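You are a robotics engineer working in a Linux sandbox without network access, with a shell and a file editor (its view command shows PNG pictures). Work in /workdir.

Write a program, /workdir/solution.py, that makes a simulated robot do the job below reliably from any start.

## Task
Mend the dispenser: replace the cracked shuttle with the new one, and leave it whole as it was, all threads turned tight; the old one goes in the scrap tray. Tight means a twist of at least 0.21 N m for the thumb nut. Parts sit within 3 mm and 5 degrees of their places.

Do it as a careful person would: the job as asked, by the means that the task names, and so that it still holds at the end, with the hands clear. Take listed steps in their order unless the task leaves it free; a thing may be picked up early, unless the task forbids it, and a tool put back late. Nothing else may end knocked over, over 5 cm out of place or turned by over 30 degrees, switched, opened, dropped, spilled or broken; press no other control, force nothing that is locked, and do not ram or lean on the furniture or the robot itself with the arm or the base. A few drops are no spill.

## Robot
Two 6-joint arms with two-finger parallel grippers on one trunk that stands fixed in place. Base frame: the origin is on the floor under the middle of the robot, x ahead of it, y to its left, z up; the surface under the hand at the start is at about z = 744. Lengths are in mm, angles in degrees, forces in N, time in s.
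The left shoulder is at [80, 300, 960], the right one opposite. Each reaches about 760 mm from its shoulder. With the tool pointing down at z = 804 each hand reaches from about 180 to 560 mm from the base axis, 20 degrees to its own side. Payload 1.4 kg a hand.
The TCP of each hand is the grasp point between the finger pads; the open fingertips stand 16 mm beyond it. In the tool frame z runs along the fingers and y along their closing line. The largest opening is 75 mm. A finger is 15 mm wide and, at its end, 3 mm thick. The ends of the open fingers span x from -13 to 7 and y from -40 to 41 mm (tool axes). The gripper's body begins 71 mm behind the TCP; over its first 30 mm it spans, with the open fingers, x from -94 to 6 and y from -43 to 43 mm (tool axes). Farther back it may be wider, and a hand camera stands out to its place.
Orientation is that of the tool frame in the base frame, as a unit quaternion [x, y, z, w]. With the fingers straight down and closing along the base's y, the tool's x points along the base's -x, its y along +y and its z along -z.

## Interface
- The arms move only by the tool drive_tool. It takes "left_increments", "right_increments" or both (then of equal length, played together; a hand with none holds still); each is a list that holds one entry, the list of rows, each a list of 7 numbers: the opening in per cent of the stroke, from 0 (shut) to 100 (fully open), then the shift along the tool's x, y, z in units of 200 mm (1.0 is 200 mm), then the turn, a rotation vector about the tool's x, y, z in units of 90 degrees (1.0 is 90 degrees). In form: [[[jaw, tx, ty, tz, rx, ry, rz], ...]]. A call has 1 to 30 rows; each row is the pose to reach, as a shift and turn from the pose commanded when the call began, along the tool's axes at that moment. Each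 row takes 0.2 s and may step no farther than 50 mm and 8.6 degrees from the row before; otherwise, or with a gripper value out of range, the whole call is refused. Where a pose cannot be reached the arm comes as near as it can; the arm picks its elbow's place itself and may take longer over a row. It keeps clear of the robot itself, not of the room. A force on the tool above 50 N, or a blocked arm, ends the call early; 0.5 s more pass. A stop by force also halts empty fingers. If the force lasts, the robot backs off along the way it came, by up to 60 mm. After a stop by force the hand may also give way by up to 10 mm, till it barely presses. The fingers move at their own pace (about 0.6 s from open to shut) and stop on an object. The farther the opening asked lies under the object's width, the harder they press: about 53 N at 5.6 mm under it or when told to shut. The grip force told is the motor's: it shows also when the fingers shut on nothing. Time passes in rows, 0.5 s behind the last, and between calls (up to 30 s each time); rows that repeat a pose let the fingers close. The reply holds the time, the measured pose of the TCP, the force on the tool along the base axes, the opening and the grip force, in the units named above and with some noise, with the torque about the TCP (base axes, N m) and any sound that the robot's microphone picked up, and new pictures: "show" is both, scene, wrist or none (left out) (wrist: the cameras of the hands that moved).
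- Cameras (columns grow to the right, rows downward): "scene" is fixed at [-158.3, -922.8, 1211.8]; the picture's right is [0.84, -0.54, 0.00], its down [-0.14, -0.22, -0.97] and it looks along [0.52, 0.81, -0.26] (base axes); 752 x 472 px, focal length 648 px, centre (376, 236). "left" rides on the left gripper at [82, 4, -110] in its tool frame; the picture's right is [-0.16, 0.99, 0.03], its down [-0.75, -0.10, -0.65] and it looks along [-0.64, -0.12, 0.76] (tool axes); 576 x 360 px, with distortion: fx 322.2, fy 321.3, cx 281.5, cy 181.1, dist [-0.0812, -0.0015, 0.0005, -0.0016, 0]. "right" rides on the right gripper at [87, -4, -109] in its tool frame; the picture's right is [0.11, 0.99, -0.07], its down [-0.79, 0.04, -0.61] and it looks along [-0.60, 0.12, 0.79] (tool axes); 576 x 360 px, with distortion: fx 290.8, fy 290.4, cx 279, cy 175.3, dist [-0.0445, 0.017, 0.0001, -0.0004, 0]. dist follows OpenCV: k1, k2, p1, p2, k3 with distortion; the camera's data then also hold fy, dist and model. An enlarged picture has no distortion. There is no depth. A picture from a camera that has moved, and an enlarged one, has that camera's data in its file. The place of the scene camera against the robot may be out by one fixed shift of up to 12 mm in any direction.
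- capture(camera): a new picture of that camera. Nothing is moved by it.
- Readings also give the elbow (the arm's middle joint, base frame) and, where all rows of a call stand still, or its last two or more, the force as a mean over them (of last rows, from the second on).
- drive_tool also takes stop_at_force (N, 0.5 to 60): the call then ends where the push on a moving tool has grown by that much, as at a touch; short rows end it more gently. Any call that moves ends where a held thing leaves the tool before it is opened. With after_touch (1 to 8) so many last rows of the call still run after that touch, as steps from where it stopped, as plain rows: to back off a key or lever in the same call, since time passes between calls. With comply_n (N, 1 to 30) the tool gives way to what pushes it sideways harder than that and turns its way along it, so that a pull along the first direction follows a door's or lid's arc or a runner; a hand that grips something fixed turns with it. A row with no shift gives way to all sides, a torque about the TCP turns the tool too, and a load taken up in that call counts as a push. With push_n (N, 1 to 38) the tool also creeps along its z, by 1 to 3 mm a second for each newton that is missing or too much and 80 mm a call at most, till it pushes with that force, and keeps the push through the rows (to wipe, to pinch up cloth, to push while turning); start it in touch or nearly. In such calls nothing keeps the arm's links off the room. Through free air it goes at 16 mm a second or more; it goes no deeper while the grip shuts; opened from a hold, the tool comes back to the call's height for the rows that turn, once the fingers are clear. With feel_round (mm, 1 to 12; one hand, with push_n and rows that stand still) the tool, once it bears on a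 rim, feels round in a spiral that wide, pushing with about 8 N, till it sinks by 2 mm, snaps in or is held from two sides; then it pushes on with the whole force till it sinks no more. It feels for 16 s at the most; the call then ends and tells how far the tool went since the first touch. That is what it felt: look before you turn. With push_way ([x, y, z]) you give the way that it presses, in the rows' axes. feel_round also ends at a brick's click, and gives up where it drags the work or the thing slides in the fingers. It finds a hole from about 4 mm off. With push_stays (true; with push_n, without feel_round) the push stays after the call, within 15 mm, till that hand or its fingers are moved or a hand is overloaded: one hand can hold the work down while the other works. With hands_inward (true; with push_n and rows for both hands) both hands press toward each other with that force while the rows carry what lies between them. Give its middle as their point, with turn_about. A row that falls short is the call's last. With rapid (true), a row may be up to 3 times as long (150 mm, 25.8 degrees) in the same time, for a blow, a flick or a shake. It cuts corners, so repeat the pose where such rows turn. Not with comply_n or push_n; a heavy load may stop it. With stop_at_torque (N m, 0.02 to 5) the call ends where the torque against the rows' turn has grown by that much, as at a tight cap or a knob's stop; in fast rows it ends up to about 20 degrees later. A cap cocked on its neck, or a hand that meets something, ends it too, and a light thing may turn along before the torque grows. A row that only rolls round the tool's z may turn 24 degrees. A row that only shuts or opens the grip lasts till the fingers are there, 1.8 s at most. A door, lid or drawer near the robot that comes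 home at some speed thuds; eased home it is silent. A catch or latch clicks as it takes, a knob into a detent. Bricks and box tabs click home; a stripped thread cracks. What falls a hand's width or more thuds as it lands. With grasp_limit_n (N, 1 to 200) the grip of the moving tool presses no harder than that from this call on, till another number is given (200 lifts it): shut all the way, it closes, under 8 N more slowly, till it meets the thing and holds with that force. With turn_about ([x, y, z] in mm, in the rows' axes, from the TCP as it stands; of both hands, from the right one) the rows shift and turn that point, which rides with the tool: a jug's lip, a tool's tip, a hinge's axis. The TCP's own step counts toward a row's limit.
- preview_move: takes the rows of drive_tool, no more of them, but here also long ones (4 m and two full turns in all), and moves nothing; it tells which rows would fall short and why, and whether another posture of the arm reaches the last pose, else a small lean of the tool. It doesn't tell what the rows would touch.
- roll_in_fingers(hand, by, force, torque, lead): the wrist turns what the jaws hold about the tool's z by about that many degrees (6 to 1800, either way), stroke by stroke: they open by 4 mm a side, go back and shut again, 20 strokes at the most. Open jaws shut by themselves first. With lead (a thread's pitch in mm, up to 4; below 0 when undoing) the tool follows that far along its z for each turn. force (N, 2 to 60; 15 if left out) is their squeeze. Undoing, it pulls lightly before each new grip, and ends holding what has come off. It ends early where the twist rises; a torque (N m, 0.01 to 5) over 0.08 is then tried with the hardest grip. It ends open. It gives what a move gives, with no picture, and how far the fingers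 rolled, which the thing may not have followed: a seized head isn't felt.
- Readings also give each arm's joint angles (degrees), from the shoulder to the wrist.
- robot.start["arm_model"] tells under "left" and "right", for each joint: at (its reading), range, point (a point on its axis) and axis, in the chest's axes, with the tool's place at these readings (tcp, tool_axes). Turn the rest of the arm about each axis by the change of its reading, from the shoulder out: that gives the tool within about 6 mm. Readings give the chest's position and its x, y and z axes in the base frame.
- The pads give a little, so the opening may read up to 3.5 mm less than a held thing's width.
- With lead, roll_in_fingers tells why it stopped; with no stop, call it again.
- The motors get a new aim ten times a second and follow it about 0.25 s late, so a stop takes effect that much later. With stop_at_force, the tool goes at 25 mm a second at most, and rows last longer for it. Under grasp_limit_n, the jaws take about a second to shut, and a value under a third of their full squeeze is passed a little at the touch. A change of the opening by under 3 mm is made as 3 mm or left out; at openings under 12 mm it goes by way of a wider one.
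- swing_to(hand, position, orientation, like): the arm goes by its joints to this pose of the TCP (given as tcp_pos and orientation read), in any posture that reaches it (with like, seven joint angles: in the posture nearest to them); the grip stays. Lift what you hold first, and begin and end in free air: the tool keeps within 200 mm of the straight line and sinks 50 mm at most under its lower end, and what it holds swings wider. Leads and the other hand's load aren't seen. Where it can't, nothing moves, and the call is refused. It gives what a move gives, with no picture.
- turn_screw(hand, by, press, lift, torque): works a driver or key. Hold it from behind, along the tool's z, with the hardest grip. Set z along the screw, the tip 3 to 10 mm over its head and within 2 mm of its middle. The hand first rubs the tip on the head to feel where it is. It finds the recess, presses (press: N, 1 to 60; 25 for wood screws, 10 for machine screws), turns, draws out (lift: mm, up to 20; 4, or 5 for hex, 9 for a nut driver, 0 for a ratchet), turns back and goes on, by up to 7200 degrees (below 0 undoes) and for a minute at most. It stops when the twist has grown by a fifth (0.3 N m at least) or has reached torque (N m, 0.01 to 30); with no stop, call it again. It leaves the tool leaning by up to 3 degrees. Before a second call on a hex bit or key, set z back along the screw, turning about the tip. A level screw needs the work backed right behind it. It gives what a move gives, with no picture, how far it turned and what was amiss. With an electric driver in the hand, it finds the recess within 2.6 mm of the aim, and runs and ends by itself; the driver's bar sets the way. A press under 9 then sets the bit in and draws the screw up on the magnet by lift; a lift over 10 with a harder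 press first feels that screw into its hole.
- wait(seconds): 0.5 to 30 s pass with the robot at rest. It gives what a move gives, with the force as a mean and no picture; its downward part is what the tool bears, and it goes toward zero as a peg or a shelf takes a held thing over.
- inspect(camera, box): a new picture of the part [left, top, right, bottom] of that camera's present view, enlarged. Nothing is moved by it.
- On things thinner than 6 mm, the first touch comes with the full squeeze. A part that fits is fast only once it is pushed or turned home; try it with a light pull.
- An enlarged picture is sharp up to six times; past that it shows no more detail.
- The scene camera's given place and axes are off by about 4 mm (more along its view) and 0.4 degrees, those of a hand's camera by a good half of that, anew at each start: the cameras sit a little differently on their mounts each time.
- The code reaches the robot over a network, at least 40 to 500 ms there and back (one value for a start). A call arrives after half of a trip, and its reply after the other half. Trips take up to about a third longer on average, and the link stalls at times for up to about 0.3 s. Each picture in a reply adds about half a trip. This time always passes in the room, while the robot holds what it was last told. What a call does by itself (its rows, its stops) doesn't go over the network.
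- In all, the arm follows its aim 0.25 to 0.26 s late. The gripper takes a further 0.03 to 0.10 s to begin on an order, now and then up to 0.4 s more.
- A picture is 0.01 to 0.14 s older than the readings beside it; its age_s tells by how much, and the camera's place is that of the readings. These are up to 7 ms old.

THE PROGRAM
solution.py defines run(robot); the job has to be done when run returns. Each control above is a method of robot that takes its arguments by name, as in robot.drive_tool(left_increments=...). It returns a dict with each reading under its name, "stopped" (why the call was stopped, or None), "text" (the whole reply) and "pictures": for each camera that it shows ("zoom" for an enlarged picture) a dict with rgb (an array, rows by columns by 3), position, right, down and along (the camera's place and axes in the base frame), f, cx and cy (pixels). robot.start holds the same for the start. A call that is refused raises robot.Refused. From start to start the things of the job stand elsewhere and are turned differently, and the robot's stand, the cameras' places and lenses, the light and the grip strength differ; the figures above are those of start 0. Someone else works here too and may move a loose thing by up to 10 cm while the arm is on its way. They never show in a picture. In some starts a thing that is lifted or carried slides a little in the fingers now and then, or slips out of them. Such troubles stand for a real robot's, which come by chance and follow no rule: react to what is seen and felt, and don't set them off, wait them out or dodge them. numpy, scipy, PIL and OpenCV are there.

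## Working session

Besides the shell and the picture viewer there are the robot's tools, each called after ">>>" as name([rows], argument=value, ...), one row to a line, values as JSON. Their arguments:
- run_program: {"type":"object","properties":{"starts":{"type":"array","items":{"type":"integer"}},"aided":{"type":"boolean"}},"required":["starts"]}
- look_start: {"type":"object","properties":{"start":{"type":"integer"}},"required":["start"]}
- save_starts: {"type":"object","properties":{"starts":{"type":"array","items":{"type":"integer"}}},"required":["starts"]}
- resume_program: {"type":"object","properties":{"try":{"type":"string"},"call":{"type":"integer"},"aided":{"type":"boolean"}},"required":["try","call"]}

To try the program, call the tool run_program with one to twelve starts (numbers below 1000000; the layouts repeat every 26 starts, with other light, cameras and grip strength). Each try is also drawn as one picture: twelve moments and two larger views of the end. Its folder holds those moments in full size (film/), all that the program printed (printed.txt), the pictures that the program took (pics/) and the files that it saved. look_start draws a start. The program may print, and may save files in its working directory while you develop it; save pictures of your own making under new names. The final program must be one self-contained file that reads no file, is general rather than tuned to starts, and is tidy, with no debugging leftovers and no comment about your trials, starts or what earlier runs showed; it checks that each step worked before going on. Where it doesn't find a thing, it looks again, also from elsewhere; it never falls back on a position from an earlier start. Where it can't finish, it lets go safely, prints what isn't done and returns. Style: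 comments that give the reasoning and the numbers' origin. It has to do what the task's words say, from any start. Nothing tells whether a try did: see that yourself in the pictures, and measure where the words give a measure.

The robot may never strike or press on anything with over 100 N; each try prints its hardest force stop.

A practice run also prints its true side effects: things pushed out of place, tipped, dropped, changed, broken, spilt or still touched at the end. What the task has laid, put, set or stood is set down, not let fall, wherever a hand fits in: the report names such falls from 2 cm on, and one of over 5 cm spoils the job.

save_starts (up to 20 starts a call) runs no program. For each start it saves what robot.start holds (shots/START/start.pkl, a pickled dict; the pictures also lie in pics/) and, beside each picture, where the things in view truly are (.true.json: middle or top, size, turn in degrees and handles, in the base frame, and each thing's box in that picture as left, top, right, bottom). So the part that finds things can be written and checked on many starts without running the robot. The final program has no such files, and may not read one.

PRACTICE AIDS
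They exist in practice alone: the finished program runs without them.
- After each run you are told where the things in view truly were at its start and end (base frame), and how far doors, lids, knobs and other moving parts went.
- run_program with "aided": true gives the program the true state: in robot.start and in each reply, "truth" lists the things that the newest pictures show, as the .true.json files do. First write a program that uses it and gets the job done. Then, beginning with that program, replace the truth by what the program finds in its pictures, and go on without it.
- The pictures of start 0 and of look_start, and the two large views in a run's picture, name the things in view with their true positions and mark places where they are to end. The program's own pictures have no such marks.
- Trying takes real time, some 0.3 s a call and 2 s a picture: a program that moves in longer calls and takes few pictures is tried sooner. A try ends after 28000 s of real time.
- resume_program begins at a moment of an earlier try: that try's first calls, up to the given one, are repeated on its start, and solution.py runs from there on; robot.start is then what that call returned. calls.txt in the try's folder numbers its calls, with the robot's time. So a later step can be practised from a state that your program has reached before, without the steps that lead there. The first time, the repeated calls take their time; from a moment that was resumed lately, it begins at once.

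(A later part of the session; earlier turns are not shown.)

```bash
cd /workdir && cat lib/e_room.py lib/f_find.py lib/g_scene.py
```

```text
# ---------------------------------------------------------------------------
# Keeping clear of things
# ---------------------------------------------------------------------------

# The beam that carries both arms, and the mast on it, as the scene camera shows them.
STAND = Body([Prism(rect(-140, 160, -440, 440), 795, 860), Prism(disc(40, -40), 860, 1600)])


class Room:
    """What an arm has to keep clear of: the things, the table, the stand and the other arm."""

    def __init__(self, arm, other, things, table):
        self.arm, self.table = arm, table
        self.other = other.balls(other.angles(), other.width())
        self.load = np.vstack([np.zeros((0, 3))] + [apply(t.local, t.body.dots) for t in things if t.carrier is arm])
        placed = [t.placed() for t in things if t.carrier is not arm] + [(STAND, np.eye(4))]
        blocks = [(inv(T), block) for body, T in placed for block in body.blocks()]
        self.into = np.array([T for T, _ in blocks])
        low, high = (np.array([end(block, 0) for _, block in blocks]) for end in (np.min, np.max))
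        # A round block is a line with a radius, any other is a box.
        self.radius = np.array([(len(block) == 64) * np.ptp(block[:, 0]) / 2 for _, block in blocks])[:, None]
        self.middle, self.half = (high + low) / 2, (high - low) / 2 - self.radius * [1, 1, 0]

    def gaps(self, points):
        """Each point's distance from the nearest block."""
        local = points @ self.into[:, :3, :3].transpose(0, 2, 1) + (self.into[:, :3, 3] - self.middle)[:, None]
        out = np.abs(local) - self.half[:, None]
        flat = np.linalg.norm(np.maximum(out[..., :2], 0), axis=2) + np.minimum(out[..., :2].max(2), 0) - self.radius
        inside = np.minimum(np.maximum(flat, out[..., 2]), 0)
        return (np.hypot(np.maximum(flat, 0), np.maximum(out[..., 2], 0)) + inside).min(0)

    def clearance(self, q, opening, working=False):
        """The smallest gap around the arm and its load. At work, fingers and load may come close to things."""
        points, radii = self.arm.balls(q, opening)
        if len(self.load):
            points = np.vstack([apply(self.arm.pose_at(q), self.load), points])
            radii = np.r_[np.zeros(len(self.load)), radii]
        gaps, heights = self.gaps(points) - radii, points[:, 2] - radii - self.table
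        if working:
            near = len(self.load) + 2 * len(FINGER_BALLS)
            gaps[:near] *= 2
            heights[:near] += 50
        return min(gaps.min(), heights.min(), (cdist(points, self.other[0]) - radii[:, None] - self.other[1]).min())

    def merit(self, poses, opening):
        """How well the arm can work at all these poses: 1 or more with ease, 0 or less not at all."""
        postures = [self.arm.angles_for(T) for T in poses]
        slack = min(self.arm.linkage.slack(q) for q in postures) / 10
        if slack <= 0:
            return slack
        return min(slack, min(self.clearance(q, opening, True) for q in postures) / 20, 1.5)

    def path(self, goal, opening):
        """Postures, one a row, by which the joints get from their present command to the goal's."""
        linkage = self.arm.linkage
        ends = [linkage.angles(self.arm.commanded), self.arm.pressing(goal)]

        def between(stops, step, turn):
            postures = []
            for a, b in zip(stops, stops[1:]):
                poses = [linkage.tool(a + (b - a) * t) for t in np.linspace(0, 1, 5)]
                ways = np.array([offset(S, T) for S, T in zip(poses, poses[1:])]) / np.repeat([step, turn], 3)
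                count = max(1, math.ceil(4 * np.linalg.norm(ways.reshape(-1, 3), axis=1).max()))
                postures += [a + (b - a) * k / count for k in range(1, count + 1)]
            return postures

        def detour(q, up, back):
            T = linkage.tool(q)
            aside = linkage.angles(shift(*(up * UP - back * about(2, q[0])[:, 0])) @ T)
            return np.clip(aside, linkage.limits[:, 0] + [8, 8, 25, 8, 8, 8], linkage.limits[:, 1] - 8)

        def routes():
            yield ends
            sizes = itertools.product((0, 40, 90, 160), (0, 40, 90, 160), (15, 70))
            for first, second, back in sorted(sizes, key=sum):
                yield [ends[0], detour(ends[0], first, back), detour(ends[1], second, back), ends[1]]
            dice = np.random.default_rng(0)
            for _ in range(120):
                vias = [detour(q + dice.normal(0, [8, 4, 4, 15, 15, 15]), *dice.uniform(0, [160, 80])) for q in ends]
                yield [ends[0]] + vias + [ends[1]]

        # The joints trail their command by up to some 15 mm on the way, hence 25 mm where that can be had.
        wanted = min([25] + [self.clearance(q, opening) - 2 for q in ends])
        best, best_gap = None, min(wanted, 6) - 1
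        for stops in routes():
            gap = wanted
            for q in between(stops, 15., 6.):
                gap = min(gap, self.clearance(q, opening))
                if gap <= best_gap:
                    break
            if gap > best_gap:
                best, best_gap = stops, gap
            if gap >= wanted:
                break
        if best is None:
            raise Trouble(f"the {self.arm.side} arm has no free way")
        log('path', len(best), best_gap, wanted)  #DBG
        return between(best, 30., 12.)
# ---------------------------------------------------------------------------
# Finding things anywhere in a picture
# ---------------------------------------------------------------------------

# Hue, how far the cameras' colour casts may shift it, and least saturation.
RED, TEAL, STRAW, BRASS = (350, 22, 0.35), (175, 35, 0.5), (50, 18, 0.25), (42, 20, 0.45)
# A map of the table within the arms' reach: rows go along x, columns along y.
CELL = 2.
MAP = np.dstack(np.mgrid[200:900:CELL, -560:560:CELL])


def patches(view, mask, level):
    """The larger patches of a mask, as rectangles on a level within reach: (middle, direction, length, width)."""
    count, labels, stats, _ = cv2.connectedComponentsWithStats(cv2.dilate(mask.astype(np.uint8), np.ones((5, 5))))
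    for label in sorted(range(1, count), key=lambda n: -stats[n, cv2.CC_STAT_AREA])[:12]:
        pixels = np.argwhere((labels == label) & mask)[:, ::-1]
        if len(pixels) > 30:
            points = view.on_level(pixels[::len(pixels) // 2000 + 1], level)
            middle, sides, angle = cv2.minAreaRect(points[:, :2].astype(np.float32))
            if (MAP[0, 0] < middle).all() and (middle < MAP[-1, -1]).all():
                yield np.array(middle), angle + 90 * (sides[0] < sides[1]), max(sides), min(sides)


def find(view, bodies, guesses, doubt, others, mark, colour):
    """The best fit from several rough guesses, and its share of matching edges.

    mark: the one of the bodies that has to be well in view and to show the colour.
    """
    ranked = []
    for T in guesses:
        step, match = slide(view, [(b, T @ P) for b, P in bodies], others, 24)
        ranked.append((match, step @ T))
    best = None, 0.
    for _, guess in sorted(ranked, key=lambda entry: -entry[0])[:5]:
        T, share = search([view], bodies, guess, doubt, others, reach=8)
        dots = apply(T @ mark[1], mark[0].dots)
        dots += 0.2 * (dots.mean(0) - dots)
        shown = view.sees(view.project(dots))
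        for body, P in others:
            shown &= ~body.hides(apply(inv(P), view.camera[:3, 3]), apply(inv(P), dots), 0.)
        columns, rows = np.round(view.project(dots[shown])).astype(int).T
        if share > best[1] and shown.mean() > 0.4 and view.coloured(colour)[rows, columns].mean() > 0.35:
            best = T, share
    return best


def from_above(view, image, level):
    """An image of a view, laid out on the map as if all it shows were on one level."""
    pixels = view.project(np.dstack([MAP, np.full(MAP.shape[:2], level)]))
    return cv2.remap(image.astype(np.float32), pixels.astype(np.float32), None, cv2.INTER_LINEAR)


def on_map(chart, points):
    cells = np.clip(np.round((points[..., :2] - MAP[0, 0]) / CELL).astype(int), 0, np.array(MAP.shape[:2]) - 1)
    return chart[cells[..., 0], cells[..., 1]]


def find_tray(view, others, table):
    """The tray shows the same rectangle, about 110 by 170 mm, on the level of its rim and of its floor.

    Returns its pose, its half width and half length, and how well its weakest side matches.
    """
    shown = (view.clear > 0) & ~view.cover(others, 3) & ~view.coloured((0, 181, 0.55))
    field = 0
    for level, weight in ((TRAY_RIM, 0.6), (TRAY_FLOOR / 2, 0.4)):
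        known = cv2.erode(from_above(view, shown, table + level), np.ones((5, 5)))[..., None]
        field += weight * np.dstack([edge_field(from_above(view, view.tone, table + level)) * known, 1 - known])
    best, side = (None, None, 0.), 640
    for angle in range(0, 180, 3):
        warp = cv2.getRotationMatrix2D((MAP.shape[1] / 2, MAP.shape[0] / 2), angle, 1.)
        warp[:, 2] += (side - np.array(MAP.shape[1::-1])) / 2
        cosine, sine, hidden = cv2.split(cv2.warpAffine(field, warp, (side, side)))
        across = cosine * math.cos(math.radians(2 * angle)) + sine * math.sin(math.radians(2 * angle))
        pairs = []
        for axis, strength, run, halves in ((1, across, (1, 74), range(24, 31)), (0, -across, (46, 1), range(37, 47))):
            # A hidden stretch counts as a faint edge.
            lines = cv2.blur(strength + 0.18 * hidden, run)
            pairs.append([cv2.min(np.roll(lines, half, axis), np.roll(lines, -half, axis)) for half in halves])
        long_sides, ends = (functools.reduce(cv2.max, pair) for pair in pairs)
        _, match, _, (column, row) = cv2.minMaxLoc((long_sides + ends + 2 * cv2.min(long_sides, ends)) / 4)
        if match > best[2]:
            y, x = cv2.invertAffineTransform(warp) @ [column, row, 1]
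            halves = [CELL * (least + np.argmax([p[row, column] for p in pair])) for pair, least in zip(pairs, (24, 37))]
            best = upright(np.r_[MAP[0, 0] + CELL * np.array([x, y]), table], 90 - angle), halves, match
    return best


def chart_table(views, bodies, table):
    """Two maps: how far the table goes on from each place, and how far it is to what stands behind it."""
    things = np.ones(MAP.shape[:2], np.uint8)
    for body, T in bodies:
        corners = (apply(T, body.starts)[:, 1::-1] - MAP[0, 0, ::-1]) / CELL
        cv2.fillConvexPoly(things, cv2.convexHull(corners.astype(np.int32)), 0)
    apart = CELL * cv2.distanceTransform(things, cv2.DIST_L2, 3)
    votes = np.zeros(MAP.shape[:2])
    for view in views:
        shown = (view.clear > 0) & ~view.cover(bodies, 6) & (view.rgb.min(2) < 235)
        seen = (from_above(view, shown, table) > 0.99) & (apart > 12)
        near = seen & (apart < 40)
        if near.sum() > 1000:
            # Bare table has the tint of what lies around the things, and no edge parts it from there.
            tone = from_above(view, cv2.GaussianBlur(view.tone, (0, 0), 1.5), table) + 1
            tint = tone / tone.sum(2, keepdims=True)
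            alike = np.linalg.norm(tint - np.median(tint[near], 0), axis=2) < 0.015
            plain = from_above(view, np.linalg.norm(view.edges, axis=2), table) < 0.17
            count, labels = cv2.connectedComponents((seen & alike & plain).astype(np.uint8), connectivity=4)
            joined = np.bincount(labels[near], minlength=count) > 150
            votes += seen * np.where(joined[labels] & (labels > 0), 1, -1)
    bare = (votes > 0) | (apart <= 12)
    behind = (votes < 0) & (apart > 55) & (np.cumsum(bare, 0) * CELL > 50)
    standing = cv2.morphologyEx(behind.astype(np.uint8), cv2.MORPH_OPEN, np.ones((15, 15)))
    bare = cv2.morphologyEx(bare.astype(np.uint8), cv2.MORPH_CLOSE, np.ones((11, 11)))
    return (CELL * cv2.distanceTransform(np.pad(bare[1:-1, 1:-1], 1), cv2.DIST_L2, 3),
            CELL * cv2.distanceTransform(1 - standing, cv2.DIST_L2, 3))
# ---------------------------------------------------------------------------
# What the robot believes, and how it keeps that true by looking
# ---------------------------------------------------------------------------

# A shape that lies on its thing finds 0.65 to 0.95 of its edges; a stray fit finds under 0.45.
MATCH = 0.52


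class Scene:
    def __init__(self, robot):
        self.link = Link(robot)
        self.arms = [Arm(self.link, side) for side in ("left", "right")]
        self.base = Thing("dispenser")
        self.hopper = Thing("hopper", self.base, np.eye(4))
        self.top = Thing("top plate", self.hopper, np.eye(4))
        self.nuts = [Thing("thumb nut", self.base, colour=BRASS) for _ in range(2)]
        self.old = Thing("cracked shuttle", self.base, colour=STRAW)
        self.new = Thing("new shuttle", colour=TEAL)
        self.tray = Thing("scrap tray")
        self.things = [self.base, self.hopper, self.top, *self.nuts, self.old, self.new, self.tray]
        self.table = 744.  # the robot's data give this to a centimetre; calibrate() measures it
        self.size = self.table_room = self.back_room = None
        self.resize(1.)

    def resize(self, size):
        self.size, parts = size, Parts(size)
        self.base.body, self.hopper.body, self.top.body = parts.base, parts.hopper, parts.top
        self.hopper.width = PLATE_WIDTH * size
        for nut, x in zip(self.nuts, (-ROD_X, ROD_X)):
            nut.body, nut.width, nut.local = parts.nut, NUT_WIDTH * size, shift(x * size, 0, NUT_SEAT * size)
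        for shuttle in (self.old, self.new):
            shuttle.body, shuttle.width = parts.shuttle, SHUTTLE_WIDTH * size
        self.old.local = shift(z=CHANNEL_FLOOR * size)

    def at(self, x=0., y=0., z=0.):
        """The frame of a landmark on the dispenser."""
        return self.base.where() @ shift(x * self.size, y * self.size, z * self.size)

    def other(self, arm):
        return self.arms[arm is self.arms[0]]

    def placed(self, *besides):
        return [t.placed() for t in self.things if t.known() and t not in besides]

    def room(self, arm, *besides):
        return Room(arm, self.other(arm), [t for t in self.things if t.known() and t not in besides], self.table)

    # ---- going about ----

    def go(self, arm, goal, opening=None):
        """Travel through free air."""
        arm.leave()
        if norm((goal - arm.where())[:3, 3]) > 120:
            arm.residue, arm.trim = np.zeros(6), np.zeros(6)
        arm.opening = arm.opening if opening is None else opening
        arm.play(self.room(arm).path(goal, max(arm.opening, arm.width())))
        if norm((goal - arm.where())[:3, 3]) > 25:
            arm.relax()
            raise Trouble(f"something holds the {arm.side} arm up")

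    def stand_by(self, arm):
        """Fold the arm, out of the other one's way and with the fingers over anything on the table."""
        heading = math.copysign(25, arm.linkage.root[1])
        spot = arm.linkage.root + 210 * about(2, heading)[:, 0]
        goal = hand_at((*spot[:2], self.table + 270), heading, 10)
        if norm((goal - arm.where())[:3, 3]) > 30:
            self.go(arm, goal)

    def face(self, arm, point, turn, tilt, distance):
        """Point the empty hand's camera at a place, from as nearly that side and distance as the arm can."""
        room, azimuth = self.room(arm), bearing(point - arm.linkage.root)
        for part, farther, flatter in itertools.product((1, 0.75, 0.5, 0.25), (0, 50, 120), (0, 10, 20)):
            R = hand_axes(azimuth + part * turn, tilt + flatter)
            goal = pose(R, point - R @ apply(arm.mount, [0, 0, distance + farther]))
            if arm.slack(goal) > 6 and room.clearance(arm.angles_for(goal), STROKE) > 28:
                self.go(arm, goal, STROKE)
                return True
        return False

    # ---- looking ----

    def picture(self, arm, *enlarged):
        view, other = arm.picture(*enlarged), self.other(arm)
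        points, radii = other.balls(other.angles(), other.width())
        for pixel, radius, depth in zip(view.project(points), radii, apply(inv(view.camera), points)[:, 2]):
            if depth > 2 * radius:
                cv2.circle(view.clear, pixel.astype(int).tolist(), int((radius + 3) * view.focal[0] / depth), 0, -1)
        return view

    def overviews(self, arms):
        """Pictures of the table from high up, one place after another. The fingers hide another part in each."""
        for (x, y, heading), opening in zip([(300, 230, -25), (300, 230, 5), (370, 130, -45), (330, 130, -5),
                                             (260, 330, -10), (300, 230, 35)], itertools.cycle((STROKE, 15))):
            for arm in arms:
                side = np.sign(arm.linkage.root[1])
                self.go(arm, hand_at((x, side * y, self.table + 275), side * heading, 5), opening)
                yield arm, self.picture(arm)

    def spot_dispenser(self, view):
        frame = self.base.local
        self.base.local = np.eye(4)
        bodies = [t.placed() for t in self.things if t.known() and isinstance(t.carrier, Thing) or t is self.base]
        self.base.local = frame
        guesses = [upright((*middle, self.table), direction + turn)
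                   for middle, direction, length, width in patches(view, view.coloured(RED), self.table + NUT_SEAT)
                   if 60 < length < 200 and 20 < width < 110 for turn in range(0, 360, 15)]
        return find(view, bodies, guesses, (20, 20, 20, 4, 4, 10), [], (self.top.body, np.eye(4)), RED)

    def spot(self, view, thing):
        """Where a view shows a loose thing, and how well; for the tray also its body."""
        others = self.placed(thing)
        if thing is self.tray:
            return self.spot_tray(view, others)
        mask = view.coloured(thing.colour)
        if thing in self.nuts:
            mask &= ~view.cover([t.placed() for t in (*self.nuts, self.old) if t is not thing and t.known()], 2)
            levels = self.table + self.size * np.array([0, 9.8, GUIDE_SEAT, 74.6, NUT_SEAT])  # all it can lie on
            guesses = [shift(*middle, z) for z in levels for middle, _, length, _ in patches(view, mask, z + 12)
                       if 15 < length < 60]
            doubt = (8, 8, 2, 1, 1, 0.01)
        else:
            if thing is self.old:
                mask &= ~view.cover([t.placed() for t in (self.base, *self.nuts) if t.known()], 2)
            guesses = [upright((*middle, self.table), direction + turn)
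                       for middle, direction, length, width in patches(view, mask, self.table + 15)
                       if 60 < length < 240 and 15 < width < 110 for turn in (-90, 90)]
            doubt = (15, 15, 4, 1.5, 1.5, 10)
        return *find(view, [(thing.body, np.eye(4))], guesses, doubt, others, (thing.body, np.eye(4)),
                     thing.colour), thing.body

    def spot_tray(self, view, others):
        """Find the tray's rectangle, then let its three measures creep to where most edges match."""
        T, halves, match = find_tray(view, others, self.table)
        if match < 0.2:
            return None, 0., None

        def attempt(measures):
            return *fit([view], [(tray_body(*measures), np.eye(4))], T, (5, 5, 1, 0.7, 0.7, 3), others), measures

        best = attempt(np.r_[halves, TRAY_RIM])
        for step, e in itertools.product((3, 1.5, 1.5, 0.7), np.eye(3)):
            T = best[0]
            best = max([best] + [attempt(best[2] + sign * step * e) for sign in (-1, 1)], key=lambda found: found[1])
        log('tray', match, halves, best[1], best[2], best[0][:3, 3], bearing(best[0][:3, 0]))  #DBG
        return best[0], min(best[1], 2.2 * match), tray_body(*best[2])

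    def note(self, thing, views):
        """Take a loose thing's place from the view that shows it best. Returns whether any does."""
        T, share, body = max((self.spot(view, thing) for view in views), key=lambda found: found[1])
        log('note', thing.name, share, T if T is None else (T[:3, 3], bearing(T[:3, 0])))  #DBG
        if share > MATCH + 0.08:
            thing.body = body
            thing.put(upright(T[:3, 3], bearing(T[:3, 0])))
        return share > MATCH + 0.08

    def seek(self, thing):
        """Look for a thing: around where it was last, then all over the table, then with the scene camera."""
        arms = [arm for arm in self.arms if not any(t.carrier is arm for t in self.things)]
        if thing.last_seen is not None:
            point = thing.last_seen[:3, 3]
            point = np.r_[point[:2], (point[2] + self.table) / 2]
            for arm in sorted(arms, key=lambda a: norm(point - a.linkage.root)):
                for turn in (0, 55, -55):
                    if self.face(arm, point, turn, 0, 370) and self.note(thing, [self.picture(arm)]):
                        return
                self.stand_by(arm)
        if not any(self.note(thing, [view]) for _, view in self.overviews(arms)):
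            if not self.note(thing, [View(self.link.call("capture", camera="scene")["pictures"]["scene"])]):
                raise Trouble(f"the {thing.name} is nowhere to be seen")

    def look(self, arm, *enlarged):
        """Take a picture, and an enlarged one if asked, and correct the hand's pose by the dispenser in them."""
        views = [self.picture(arm)] + ([self.picture(arm, *enlarged)] if enlarged else [])
        fixed = [self.base] + [self.hopper, self.top] * (self.hopper.carrier is self.base)
        place, tool = self.base.where(), arm.where()
        bodies, others = [(t.body, inv(place) @ t.where()) for t in fixed], self.placed(*fixed)
        T, share = search(views[:1], bodies, place, (5, 5, 5, 1, 1, 2), others, tool[:3, 3])
        if share < MATCH + 0.08:
            T, share = max((T, share), self.spot_dispenser(views[0]), key=lambda found: found[1])
        if share < MATCH:
            overlay('lost', views[0], [(b, T @ P) for b, P in bodies]); log('look lost', share)  #DBG
            raise Trouble("the dispenser isn't seen where it was")
        if enlarged:
            T = fit(views, bodies, T, (1, 1, 1, 0.5, 0.5, 0.5), others, tool[:3, 3], (5, 3, 2))[0]
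        # Small differences are the arm's; larger ones mean that the dispenser has moved.
        arm.residue = np.zeros(6)
        seen = arm.where() @ inv(tool) @ T
        now = upright((*apply(seen, 100 * UP)[:2], place[2, 3]), bearing(seen[:3, 0]))
        moved = np.linalg.norm(offset(place, now).reshape(2, 3), axis=1)
        if (moved > [5, 2]).any() and self.other(arm).way_out is None:
            self.base.put(now)
        arm.correct(self.base.where() @ inv(T) @ tool)
        for view in views:
            view.camera = arm.where() @ arm.mount
        log('look', arm.side, share, 'res', arm.residue, 'moved', moved)  #DBG
        if (np.linalg.norm(offset(place, T).reshape(2, 3), axis=1) > [20, 10]).any():
            raise Trouble("the dispenser has moved")
        return views

    def refine(self, views, thing, doubt, pivot=None):
        """Fit a thing near where it is believed to be, going by the last view first. Returns whether it is there."""
        scale = views[-1].focal[0] / views[0].focal[0]
        T, share = search(views[::-1], [(thing.body, np.eye(4))], thing.where(), doubt, self.placed(thing), pivot,
                          int(3 * min(doubt[:2]) * scale) + 1, math.sqrt(scale))
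        log('refine', thing.name, share, offset(np.eye(4), inv(thing.where()) @ T))  #DBG
        overlay(thing.name[:3], views[-1], [(thing.body, T)], self.placed(thing))  #DBG
        if share > MATCH - 0.1:
            thing.put(T, thing.carrier)
        return share > MATCH - 0.1

    # ---- the first look round ----

    def calibrate(self, sightings):
        """Fit the joints' offsets and the dispenser's place and size to sightings of it.

        A sighting is (arm, read angles, the dispenser's pose before the camera if it were of size 1).
        The offsets are a few degrees, the size within some percent, the table within a centimetre.
        """
        def misses(x):
            middle = shift(z=100)
            place, rows = upright(x[12:15], x[15]) @ middle, [x[:12] / 2.5, [(x[14] - 744) / 10, (x[16] - 1) / 0.05]]
            for arm, q, T in sightings:
                first = 6 * self.arms.index(arm)
                seen = arm.linkage.tool(q + x[first:first + 6]) @ arm.mount @ pose(T[:3, :3], x[16] * T[:3, 3])
                rows.append(offset(place, seen @ middle) / [1, 1, 1, 0.25, 0.25, 0.25] * 300 / norm(T[:3, 3]))
            return np.concatenate(rows)

        place = self.base.where()
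        result = least_squares(misses, np.r_[np.zeros(12), place[:3, 3], bearing(place[:3, 0]), 1], x_scale="jac")
        for arm, offsets in zip(self.arms, result.x[:12].reshape(2, 6)):
            arm.offsets = offsets
        self.base.put(upright(result.x[12:15], result.x[15]))
        self.table = result.x[14]
        self.resize(result.x[16])
        log('calib', result.x[:16], round(result.x[16] * 1000), 'worst', np.abs(result.fun).max())  #DBG
        return np.abs(result.fun).max()

    def survey(self):
        """Find the dispenser, measure it and the arms against each other, and find the other things."""
        for arm in self.arms:
            arm.relax()
            T = arm.where()
            arm.move(shift(-15, 0, max(0, self.table + 250 - T[2, 3])) @ T, 30)
        self.base.local = self.new.local = self.tray.local = None
        overviews = ((arm, arm.angles(), arm.width(), view) for arm, view in self.overviews(self.arms))
        shots = list(itertools.islice(overviews, 4))
        for arm in self.arms:
            first = View(self.link.start["pictures"][arm.side]), self.link.start[arm.side + "_gripper_width"]
            arm.learn_mount([first] + [(view, width) for a, _, width, view in shots if a is arm])
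        sightings = []

        def sight(arm, q, view):
            view.camera = arm.pose_at(q) @ arm.mount
            T, share = self.spot_dispenser(view)
            log('sight', arm.side, share)  #DBG
            if share > MATCH + 0.08:
                self.base.put(T)
                T = inv(view.camera) @ T
                sightings.append((arm, q, pose(T[:3, :3], T[:3, 3] / self.size)))
                if self.calibrate(sightings) > 8:
                    raise Trouble("the pictures disagree on where the dispenser stands")

        for arm, q, _, view in shots:
            sight(arm, q, view)
        while not sightings:
            shots.append(next(overviews, None))
            if shots[-1] is None:
                raise Trouble("the dispenser is nowhere to be seen")
            sight(*shots[-1][:2], shots[-1][3])
        for arm in self.arms[::-1]:
            self.stand_by(self.other(arm))
            for turn, tilt, distance in ((0, 5, 400), (-50, 15, 300), (0, 35, 300), (50, 15, 300), (0, 5, 270)):
                if self.face(arm, self.at(z=95)[:3, 3], turn, tilt, distance):
                    shots.append((arm, arm.angles(), arm.width(), self.picture(arm)))
                    sight(arm, arm.angles(), shots[-1][3])
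            if sum(a is arm for a, _, _ in sightings) < 3:
                raise Trouble(f"the {arm.side} camera doesn't show the dispenser well enough")
        views = [view for *_, view in shots]
        for arm, q, _, view in shots:
            view.camera = arm.pose_at(q) @ arm.mount
        self.kept = (sightings, [(a, q, w, View.__new__(View)) for a, q, w, v in shots]); [k[3].__dict__.update({a: b for a, b in v.__dict__.items() if a not in ('tone', 'edges')}) for k, v in zip(self.kept[1], views)]  #DBG
        for thing, some in ((self.new, views), (self.tray, views[:4])):
            if not self.note(thing, some):
                self.seek(thing)
        self.table_room, self.back_room = chart_table(views, self.placed(), self.table)
```

```bash
cd /workdir && cat lib/h_handling.py lib/i_nuts.py
```

```text
# ---------------------------------------------------------------------------
# Taking things, and setting them down
# ---------------------------------------------------------------------------

# Things travel this far over the table: clear of the tray's rim, and not far to fall if they slip.
HOVER = 44 * UP


def nut_grasp(heading, tilt):
    """The pads' middle on the nut's axis, their tips 3 mm over what it sits on."""
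    return hand_at(about(2, heading) @ [-3.5, 0, 3], heading, tilt)


def middle_grasps():
    """A shuttle held by its sides, at its middle."""
    return [hand_at((0, -5 * way, 5), 90 * way, tilt) for tilt in (12, 26, 42) for way in (1, -1)]


class Handling(Scene):
    def see(self, arm, thing):
        """Look at a thing that lies under the open hand, and bring its place up to date."""
        if thing is self.hopper:
            self.look(arm)
            return
        if thing.carrier is None:
            views = [self.picture(arm)]
            doubt = (8, 8, 4, 1, 1, 0.01 if thing in self.nuts else 6)
        else:
            views = self.look(arm)
            doubt = (5, 5, 0.2, 0.5, 0.5, 0.01) if thing in self.nuts else (0.5, 4, 0.3, 0.5, 0.01, 0.3)
        # From the hover a loose thing is sought afresh, which also tells a shuttle's two ends apart.
        if thing.carrier is None and arm.way_out is None and self.note(thing, views):
            return
        if not self.refine(views, thing, doubt) and not self.note(thing, views):
            thing.lose()
            raise Trouble(f"the {thing.name} isn't where it was")

    def take(self, arm, thing, grasp, spare, way_out=HOVER):
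        """Grip a thing. grasp is the tool's pose in its frame; the fingers open by `spare` more than its width."""
        planned = thing.where()

        def goal():
            self.see(arm, thing)
            T = thing.where()
            T = pose(planned[:3, :3], T[:3, 3]) if thing in self.nuts else T
            if (np.linalg.norm(offset(planned, T).reshape(2, 3), axis=1) > [18, 12]).any():
                raise Trouble(f"the {thing.name} lies otherwise than it seemed")
            return T @ grasp

        self.go(arm, shift(*way_out) @ planned @ grasp, min(thing.width + spare, STROKE))
        T = goal()
        arm.move(shift(*0.8 * way_out) @ T)
        arm.way_out = way_out
        arm.settle(shift(z=3) @ T, 2.5)
        arm.glide(goal(), tremor=0.7)
        local = inv(arm.where()) @ thing.where()
        arm.grip(0)
        if not arm.holds(thing.width):
            raise Trouble(f"the fingers shut to {arm.width():.0f} mm, which isn't the {thing.name}")
        # The pads centre what they hold and square it up. The hopper is held across y, the others across x.
        up = local[:3, 2] * [1, 0, 1] / norm(local[::2, 2][:2])
        across = np.array([0, math.copysign(1, local[1, int(thing is self.hopper)]), 0])
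        axes = [np.cross(across, up), across, up] if thing is self.hopper else [across, np.cross(up, across), up]
        thing.carrier, thing.local = arm, pose(np.transpose(axes), local[:3, 3] * [1, 0, 1])

    def feel_load(self, thing):
        if not thing.carrier.holds(thing.width):
            raise Trouble(f"the {thing.name} has slipped out of the fingers")

    def see_load(self, views, thing):
        """Find how a thing lies in the fingers. Between flat pads it can only slide and pitch."""
        self.feel_load(thing)
        doubt = (1, 3, 3, 6, 0.7, 0.01 if thing in self.nuts else 0.7)
        return self.refine(views, thing, doubt, apply(thing.carrier.where(), [0, 0, 8]))

    def set_down(self, thing, spot, spare, way_out=HOVER):
        """Lower a held thing from over a spot until it rests there, and let go."""
        arm = thing.carrier
        goal = spot @ inv(thing.local)
        self.feel_load(thing)
        arm.settle(shift(*0.8 * way_out) @ goal, 2.5)
        arm.way_out = way_out
        arm.move(shift(z=10) @ goal, 12)
        if arm.glide(shift(z=-4) @ goal, 5, tremor=0.5)[2] < -14:
            raise Trouble(f"the {thing.name} meets something on its way down")
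        self.feel_load(thing)
        T = thing.where()
        arm.release(thing.width + spare)
        thing.put(upright((*T[:2, 3], apply(spot, thing.body.starts)[:, 2].min()), bearing(T[:3, 0])))
        arm.leave()

    def ease(self, room, T, opening):
        """The merit of a pose that is come down to; less if the hand gets near what stands at the back."""
        merit = room.merit([T, shift(*HOVER) @ T], opening)
        if merit > 0.4:
            points, radii = room.arm.balls(room.arm.angles_for(T), opening)
            merit = min(merit, max(0.4, (on_map(self.back_room, points) - radii).min() / 30))
        return merit

    def relay(self, thing, holds, wanted):
        """The best way to lay a shuttle on bare table with one of the holds so that a wanted one can follow.

        Holds are (merit, arm, grasp). Returns (merit, arm, grasp, spot).
        """
        rooms = {arm: self.room(arm, thing) for arm in self.arms}
        for room in rooms.values():
            room.other = room.other[0] + 1000 * UP, room.other[1]  # the other arm will stand by
        cells = MAP[(self.table_room > 40) & (MAP[..., 0] < 650) & (np.abs(MAP[..., 1]) < 400)]
        dice, best = np.random.default_rng(0), (0., None, None, None)
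        for cell in dice.permutation(cells)[:2500]:
            spot = upright((*cell, self.table), dice.uniform(0, 360))
            dots, cost = apply(spot, thing.body.dots), norm((spot - thing.where())[:3, 3]) / 1500
            merit = min(on_map(self.table_room, dots).min() / 25, rooms[self.arms[0]].gaps(dots).min() / 25, 1.3)
            for options in (wanted, holds):
                if merit - cost > best[0]:
                    merit, arm, grasp = max(((min(merit, m, self.ease(rooms[a], spot @ g, 60)), a, g)
                                             for m, a, g in options), key=lambda option: option[0])
            if merit - cost > best[0]:
                best = merit - cost, arm, grasp, spot
        return best

    def bring(self, thing, grasps, use):
        """Get a shuttle into a hand so that it can be used, laying it down and taking it anew where needed.

        grasps: those worth trying; use(arm, grasp): their merit for what comes next. Returns the arm.
        """
        def rated(options):
            options = [(min(m, self.ease(self.room(a, thing), thing.where() @ g, 60)), a, g) for m, a, g in options]
            return sorted((option for option in options if option[0] > 0.1), key=lambda option: -option[0])

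        middles = [(1.5, arm, grasp) for arm in self.arms for grasp in middle_grasps()]
        for _ in range(6):
            held = thing.carrier in self.arms
            if held and use(thing.carrier, inv(thing.local)) > 0.2:
                return thing.carrier
            if not thing.known():
                self.seek(thing)
            for arm in self.arms:
                if arm is not thing.carrier:
                    self.stand_by(arm)
            wanted = [option for option in ((use(a, g), a, g) for a in self.arms for g in grasps) if option[0] > 0.25]
            holds = [(1.5, thing.carrier, inv(thing.local))] if held else rated(middles)
            direct = [] if held else rated(wanted)
            if not wanted or not holds + direct:
                break
            plan = (0.,)
            if holds and not (direct and direct[0][0] >= min(0.7, max(option[0] for option in wanted))):
                plan = self.relay(thing, holds, wanted)
                if plan[0] <= 0 and not direct:
                    plan = self.relay(thing, holds, [m for m in middles if any(m[1] is w[1] for w in wanted)])
            if direct and direct[0][0] > plan[0] - 0.1:
                plan = (*direct[0], None)
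            if plan[0] <= 0:
                break
            _, arm, grasp, spot = plan
            log('PLAN', plan[0], arm.side, 'tilt', 180 - lean(grasp), grasp[:3, 3], spot if spot is None else (spot[:3, 3], bearing(spot[:3, 0])))  #DBG
            if not held:
                self.take(arm, thing, grasp, 26)
                arm.leave()
                self.see_load([self.picture(arm)], thing)
            if spot is not None:
                self.go(arm, shift(*HOVER) @ spot @ inv(thing.local))
                self.set_down(thing, spot, 26)
        raise Trouble(f"no arm can take the {thing.name} as it is needed")
# ---------------------------------------------------------------------------
# The thumb nuts
# ---------------------------------------------------------------------------

PITCH = 1.  # of a 6 mm thread
# The twist reading includes up to 0.12 N m of the joints' friction, so this leaves well over the 0.21 asked.
TIGHT, SNUG = 0.45, 0.25


class NutHand:
    """A hand at a nut on its rod. It is tilted, since the arm can't point straight down this far out and
    this high, and so it turns the nut by swinging round it, stroke by stroke."""

    def __init__(self, scene, nut, rod):
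        self.scene, self.nut, self.rod = scene, nut, rod
        seat, options = scene.at(rod, 0, NUT_SEAT)[:3, 3], []
        for arm, tilt in itertools.product(scene.arms, (25, 33, 41)):
            room = scene.room(arm, *scene.things)
            room.other = room.other[0] + 1000 * UP, room.other[1]
            headings = bearing(seat - arm.linkage.root) + np.arange(-80, 81, 5)
            free = [room.merit([shift(*seat + z * UP) @ nut_grasp(h, tilt) for z in (0, 20)], 42) > 0.5 for h in headings]
            for good, run in itertools.groupby(zip(free, headings), key=lambda entry: entry[0]):
                run = [heading for _, heading in run]
                options.append((good * (run[-1] - run[0]) - 1.5 * tilt, arm, tilt, run[0], run[-1]))
        _, self.arm, self.tilt, self.low, self.high = max(options, key=lambda option: option[0])
        if max(option[0] for option in options) < -20:
            raise Trouble("neither arm can turn the nut where it is")
        self.middle, self.opening = (self.low + self.high) / 2, nut.width + 17
        log('NUTHAND', self.arm.side, self.tilt, self.low, self.high)  #DBG
        if nut.carrier is not scene.other(self.arm):
            scene.stand_by(scene.other(self.arm))

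    @property
    def rise(self):
        """How far the nut stands over its seat."""
        return self.nut.local[2, 3] - NUT_SEAT * self.scene.size

    @rise.setter
    def rise(self, height):
        self.nut.put(self.scene.at(self.rod, 0, NUT_SEAT) @ shift(z=height), self.scene.base)

    def heading(self):
        return self.middle + wrap(bearing(self.arm.where()[:3, 1]) - 90 - self.middle)

    def at(self, heading, higher=0.):
        return shift(*self.nut.where()[:3, 3] + higher * UP) @ nut_grasp(heading, self.tilt)

    def arc(self, start, end, pace, press=0.):
        count = max(1, math.ceil(abs(end - start) / pace))
        return [self.arm.pressing(self.at(h), -press * UP) for h in np.linspace(start, end, count + 1)[1:]]

    def measure(self, closely=False):
        """See where the hand is, and how high the nut stands."""
        views = self.scene.look(self.arm, *[apply(self.nut.where(), 5 * UP), 70] * closely)
        if not self.scene.refine(views, self.nut, (0.2, 0.2, 3, 0.5, 0.5, 0.01)):
            raise Trouble("the thumb nut isn't seen on its rod")
        self.rise = self.rise
        log('RISE', self.rise)  #DBG

    def approach(self, heading):
        self.scene.go(self.arm, self.at(heading, 30), self.opening)
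        self.measure()
        self.arm.move(self.at(heading, 24))
        self.arm.way_out = 30 * UP
        self.arm.settle(self.at(heading, 1), 2.5)

    def stroke(self, start, end, press=0., pace=20.):
        """Open, swing to the start, shut and turn the nut to the end."""
        now = self.heading()
        back, turn = self.arc(now, start, 20), self.arc(start, end, pace, press)
        loosen = self.arc(now, now, 1) * 2 if self.arm.opening == 0 else []
        openings = [0, self.opening][:len(loosen)] + [self.opening] * (len(back) + 1) + [0] * (len(turn) + 1)
        self.arm.play(loosen + back + back[-1:] * 2 + turn, openings)
        if not self.arm.holds(self.nut.width):
            raise Trouble("the fingers have missed the thumb nut")
        self.rise += PITCH * (end - start) / 360
        log('  twist', self.twist())  #DBG

    def twist(self):
        return self.arm.twist(self.nut.where()[:3, 3])

    def let_go(self):
        self.arm.release(self.opening)
        self.arm.leave()

    def break_loose(self):
        """The first short turn. The dispenser stands free, so it is pressed down, harder if it turns along."""
        for press in (4, 12, 20):
            before = self.scene.base.where()
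            self.stroke(self.middle - 8, self.middle, press, 2)
            self.arm.play(self.arc(self.heading(), self.heading(), 1))
            self.measure()
            if abs(offset(before, self.scene.base.where())[5]) < 3:
                return
        raise Trouble("the thumb nut sits so fast that the dispenser turns along")

    def unscrew(self):
        """Ends with the nut in the hand, over its rod."""
        self.approach(self.middle - 8)
        self.break_loose()
        turned = measured = 0.
        while turned < 12 * 360:
            self.stroke(self.low, self.high)
            turned += self.high - self.low
            if turned - measured > 600:
                self.measure()
                measured = turned
            # About five turns of thread hold it. A light pull then lifts it 9 mm or more, but before that under 4.
            if self.rise > 4.4 or turned > 6 * 360:
                grasp, height = inv(self.arm.where()) @ self.nut.where(), self.arm.where()[2, 3]
                self.arm.play([self.arm.pressing(self.at(self.high, 14))] * 2)
                log('PULL', self.rise, self.arm.where()[2, 3] - height)  #DBG
                if self.arm.where()[2, 3] - height > 6:
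                    self.nut.put(upright((self.arm.where() @ grasp)[:3, 3], self.heading() - 90), self.arm)
                    self.arm.way_out = 12 * UP
                    self.arm.leave()
                    return
        raise Trouble("the thumb nut doesn't come off")

    def handy(self, room, point, opening):
        """The heading from which the fingers have most room around a nut at this point."""
        headings = np.arange(self.low, self.high + 1, 5)
        merits = [room.merit([shift(*point + z * UP) @ nut_grasp(h, self.tilt) for z in (8, 30)], opening)
                  - abs(h - self.middle) / 500 for h in headings]
        return headings[np.argmax(merits)]

    def park(self):
        """Stand the nut on the top plate, between its rod and the knob: a short way, and nowhere to fall."""
        scene, spare = self.scene, 11
        heading = self.handy(scene.room(self.arm, self.nut), scene.at(0.56 * self.rod, 0, NUT_SEAT)[:3, 3],
                             self.nut.width + spare)

        def spot():
            return self.upright_at(scene.at(0.56 * self.rod, 0, NUT_SEAT)[:3, 3], heading)

        scene.go(self.arm, shift(z=28) @ spot() @ inv(self.nut.local))
        scene.see_load(scene.look(self.arm), self.nut)
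        scene.set_down(self.nut, spot(), spare, 28 * UP)
        self.nut.put(self.nut.where(), scene.top)
        scene.see(self.arm, self.nut)

    def upright_at(self, point, heading):
        """The held nut's pose when it stands at a point, with the hand at a heading."""
        return upright(point, heading + math.copysign(90, self.nut.local[1, 0]))

    def fetch(self):
        scene, nut = self.scene, self.nut
        if not nut.known():
            scene.seek(nut)
            scene.stand_by(scene.other(self.arm))
        room, point = scene.room(self.arm, nut), nut.where()[:3, 3]
        if point[2] > scene.at(z=NUT_SEAT - 10)[2, 3]:
            grasp = nut_grasp(self.handy(room, point, nut.width + 13), self.tilt)
        else:
            grasp = max((nut_grasp(heading, tilt) for tilt in (25, 12, 41) for heading in range(0, 360, 10)),
                        key=lambda g: room.merit([shift(*point + z * UP) @ g for z in (4, 30)], nut.width + 13))
        scene.take(self.arm, nut, inv(nut.where()) @ shift(*point) @ grasp, 13, 28 * UP)

    def set_on_rod(self):
        """The nut drops 6 mm onto the rod if it comes down within a millimetre of it; else it stays on top."""
        scene, arm = self.scene, self.arm
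        heading = np.clip(self.heading(), self.low + 10, self.high - 10)

        def over(height, aside=0 * UP):
            top = scene.at(self.rod, 0, ROD_TOP)[:3, 3]
            return self.upright_at(top + aside + height * UP, heading) @ inv(self.nut.local)

        scene.go(arm, over(17))
        arm.way_out = 20 * UP
        arm.settle(over(6), 2)
        for attempt in range(12):
            # The first tries go to the place seen, the later ones round it in a widening spiral.
            aside = 0.6 * math.sqrt(max(attempt - 1, 0)) * about(2, 137 * attempt)[:, 0]
            if attempt % 3 == 0:
                if not scene.see_load(scene.look(arm, scene.at(self.rod, 0, ROD_TOP + 3)[:3, 3], 65), self.nut):
                    raise Trouble("the thumb nut lies askew in the fingers")
            arm.settle(over(3, aside), 1.)
            miss = arm.glide(over(-4, aside), 2.5, -UP, tremor=0.6)
            scene.feel_load(self.nut)
            log('PECK', attempt, miss)  #DBG
            if miss[2] > -1.5:
                self.rise = (ROD_TOP - NUT_SEAT) * scene.size - 6
                arm.way_out = 30 * UP
                return
            arm.move(over(6))
        raise Trouble("the thumb nut doesn't go onto its rod")

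    def run_down(self):
        """Screw the nut down to just over the plate. Alone it can't be tightened: it would only tip the plate."""
        for _ in range(9):
            before = self.rise
            angle = (self.rise - (1.2 if self.rise > 2 else 0.3)) / PITCH * 360
            count = math.ceil(min(angle, 720) / (self.high - self.low))
            for _ in range(count):
                half = min(angle, 720) / count / 2
                self.stroke(self.middle + half, self.middle - half, 1.5)
                if self.twist() > SNUG + 0.1:
                    break
            fast = self.twist() > SNUG + 0.1
            self.measure(self.rise < 2)
            if self.rise < (1 if fast else 0.45):
                return
            if fast and before - self.rise < 0.2:
                self.stroke(self.low, self.high)
        raise Trouble(f"the thumb nut stays {self.rise:.1f} mm over the plate")

    def wring(self, wanted):
        """Turn on slowly for a part of a turn. Returns whether the twist has come up to the one wanted."""
        start = min(self.high, self.middle + 45)
        self.approach(start)
        if self.rise < -1.5:
            raise Trouble("the thumb nut goes on sinking without getting tight")
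        self.stroke(start, start, 4)
        # A stop comes a quarter second late, which at this pace is 2 degrees.
        stopped = self.arm.play(self.arc(start, max(self.low + 15, start - 54), 1.8, 4), stop_at_torque=0.1)
        heading, twist = self.heading(), self.twist()
        log('WRING', stopped, start - heading, twist)  #DBG
        if stopped or twist > SNUG:
            # The wrist winds up by 0.17 N m a degree, so steps of this size can't overshoot much.
            while twist < wanted and heading > self.low:
                heading -= np.clip((wanted + 0.05 - twist) / 0.13, 0.5, 3)
                self.arm.play(self.arc(heading, heading, 1, 4))
                twist = self.twist()
                log('  wind', start - heading, start - self.heading(), twist)  #DBG
        self.let_go()
        return twist >= wanted
```

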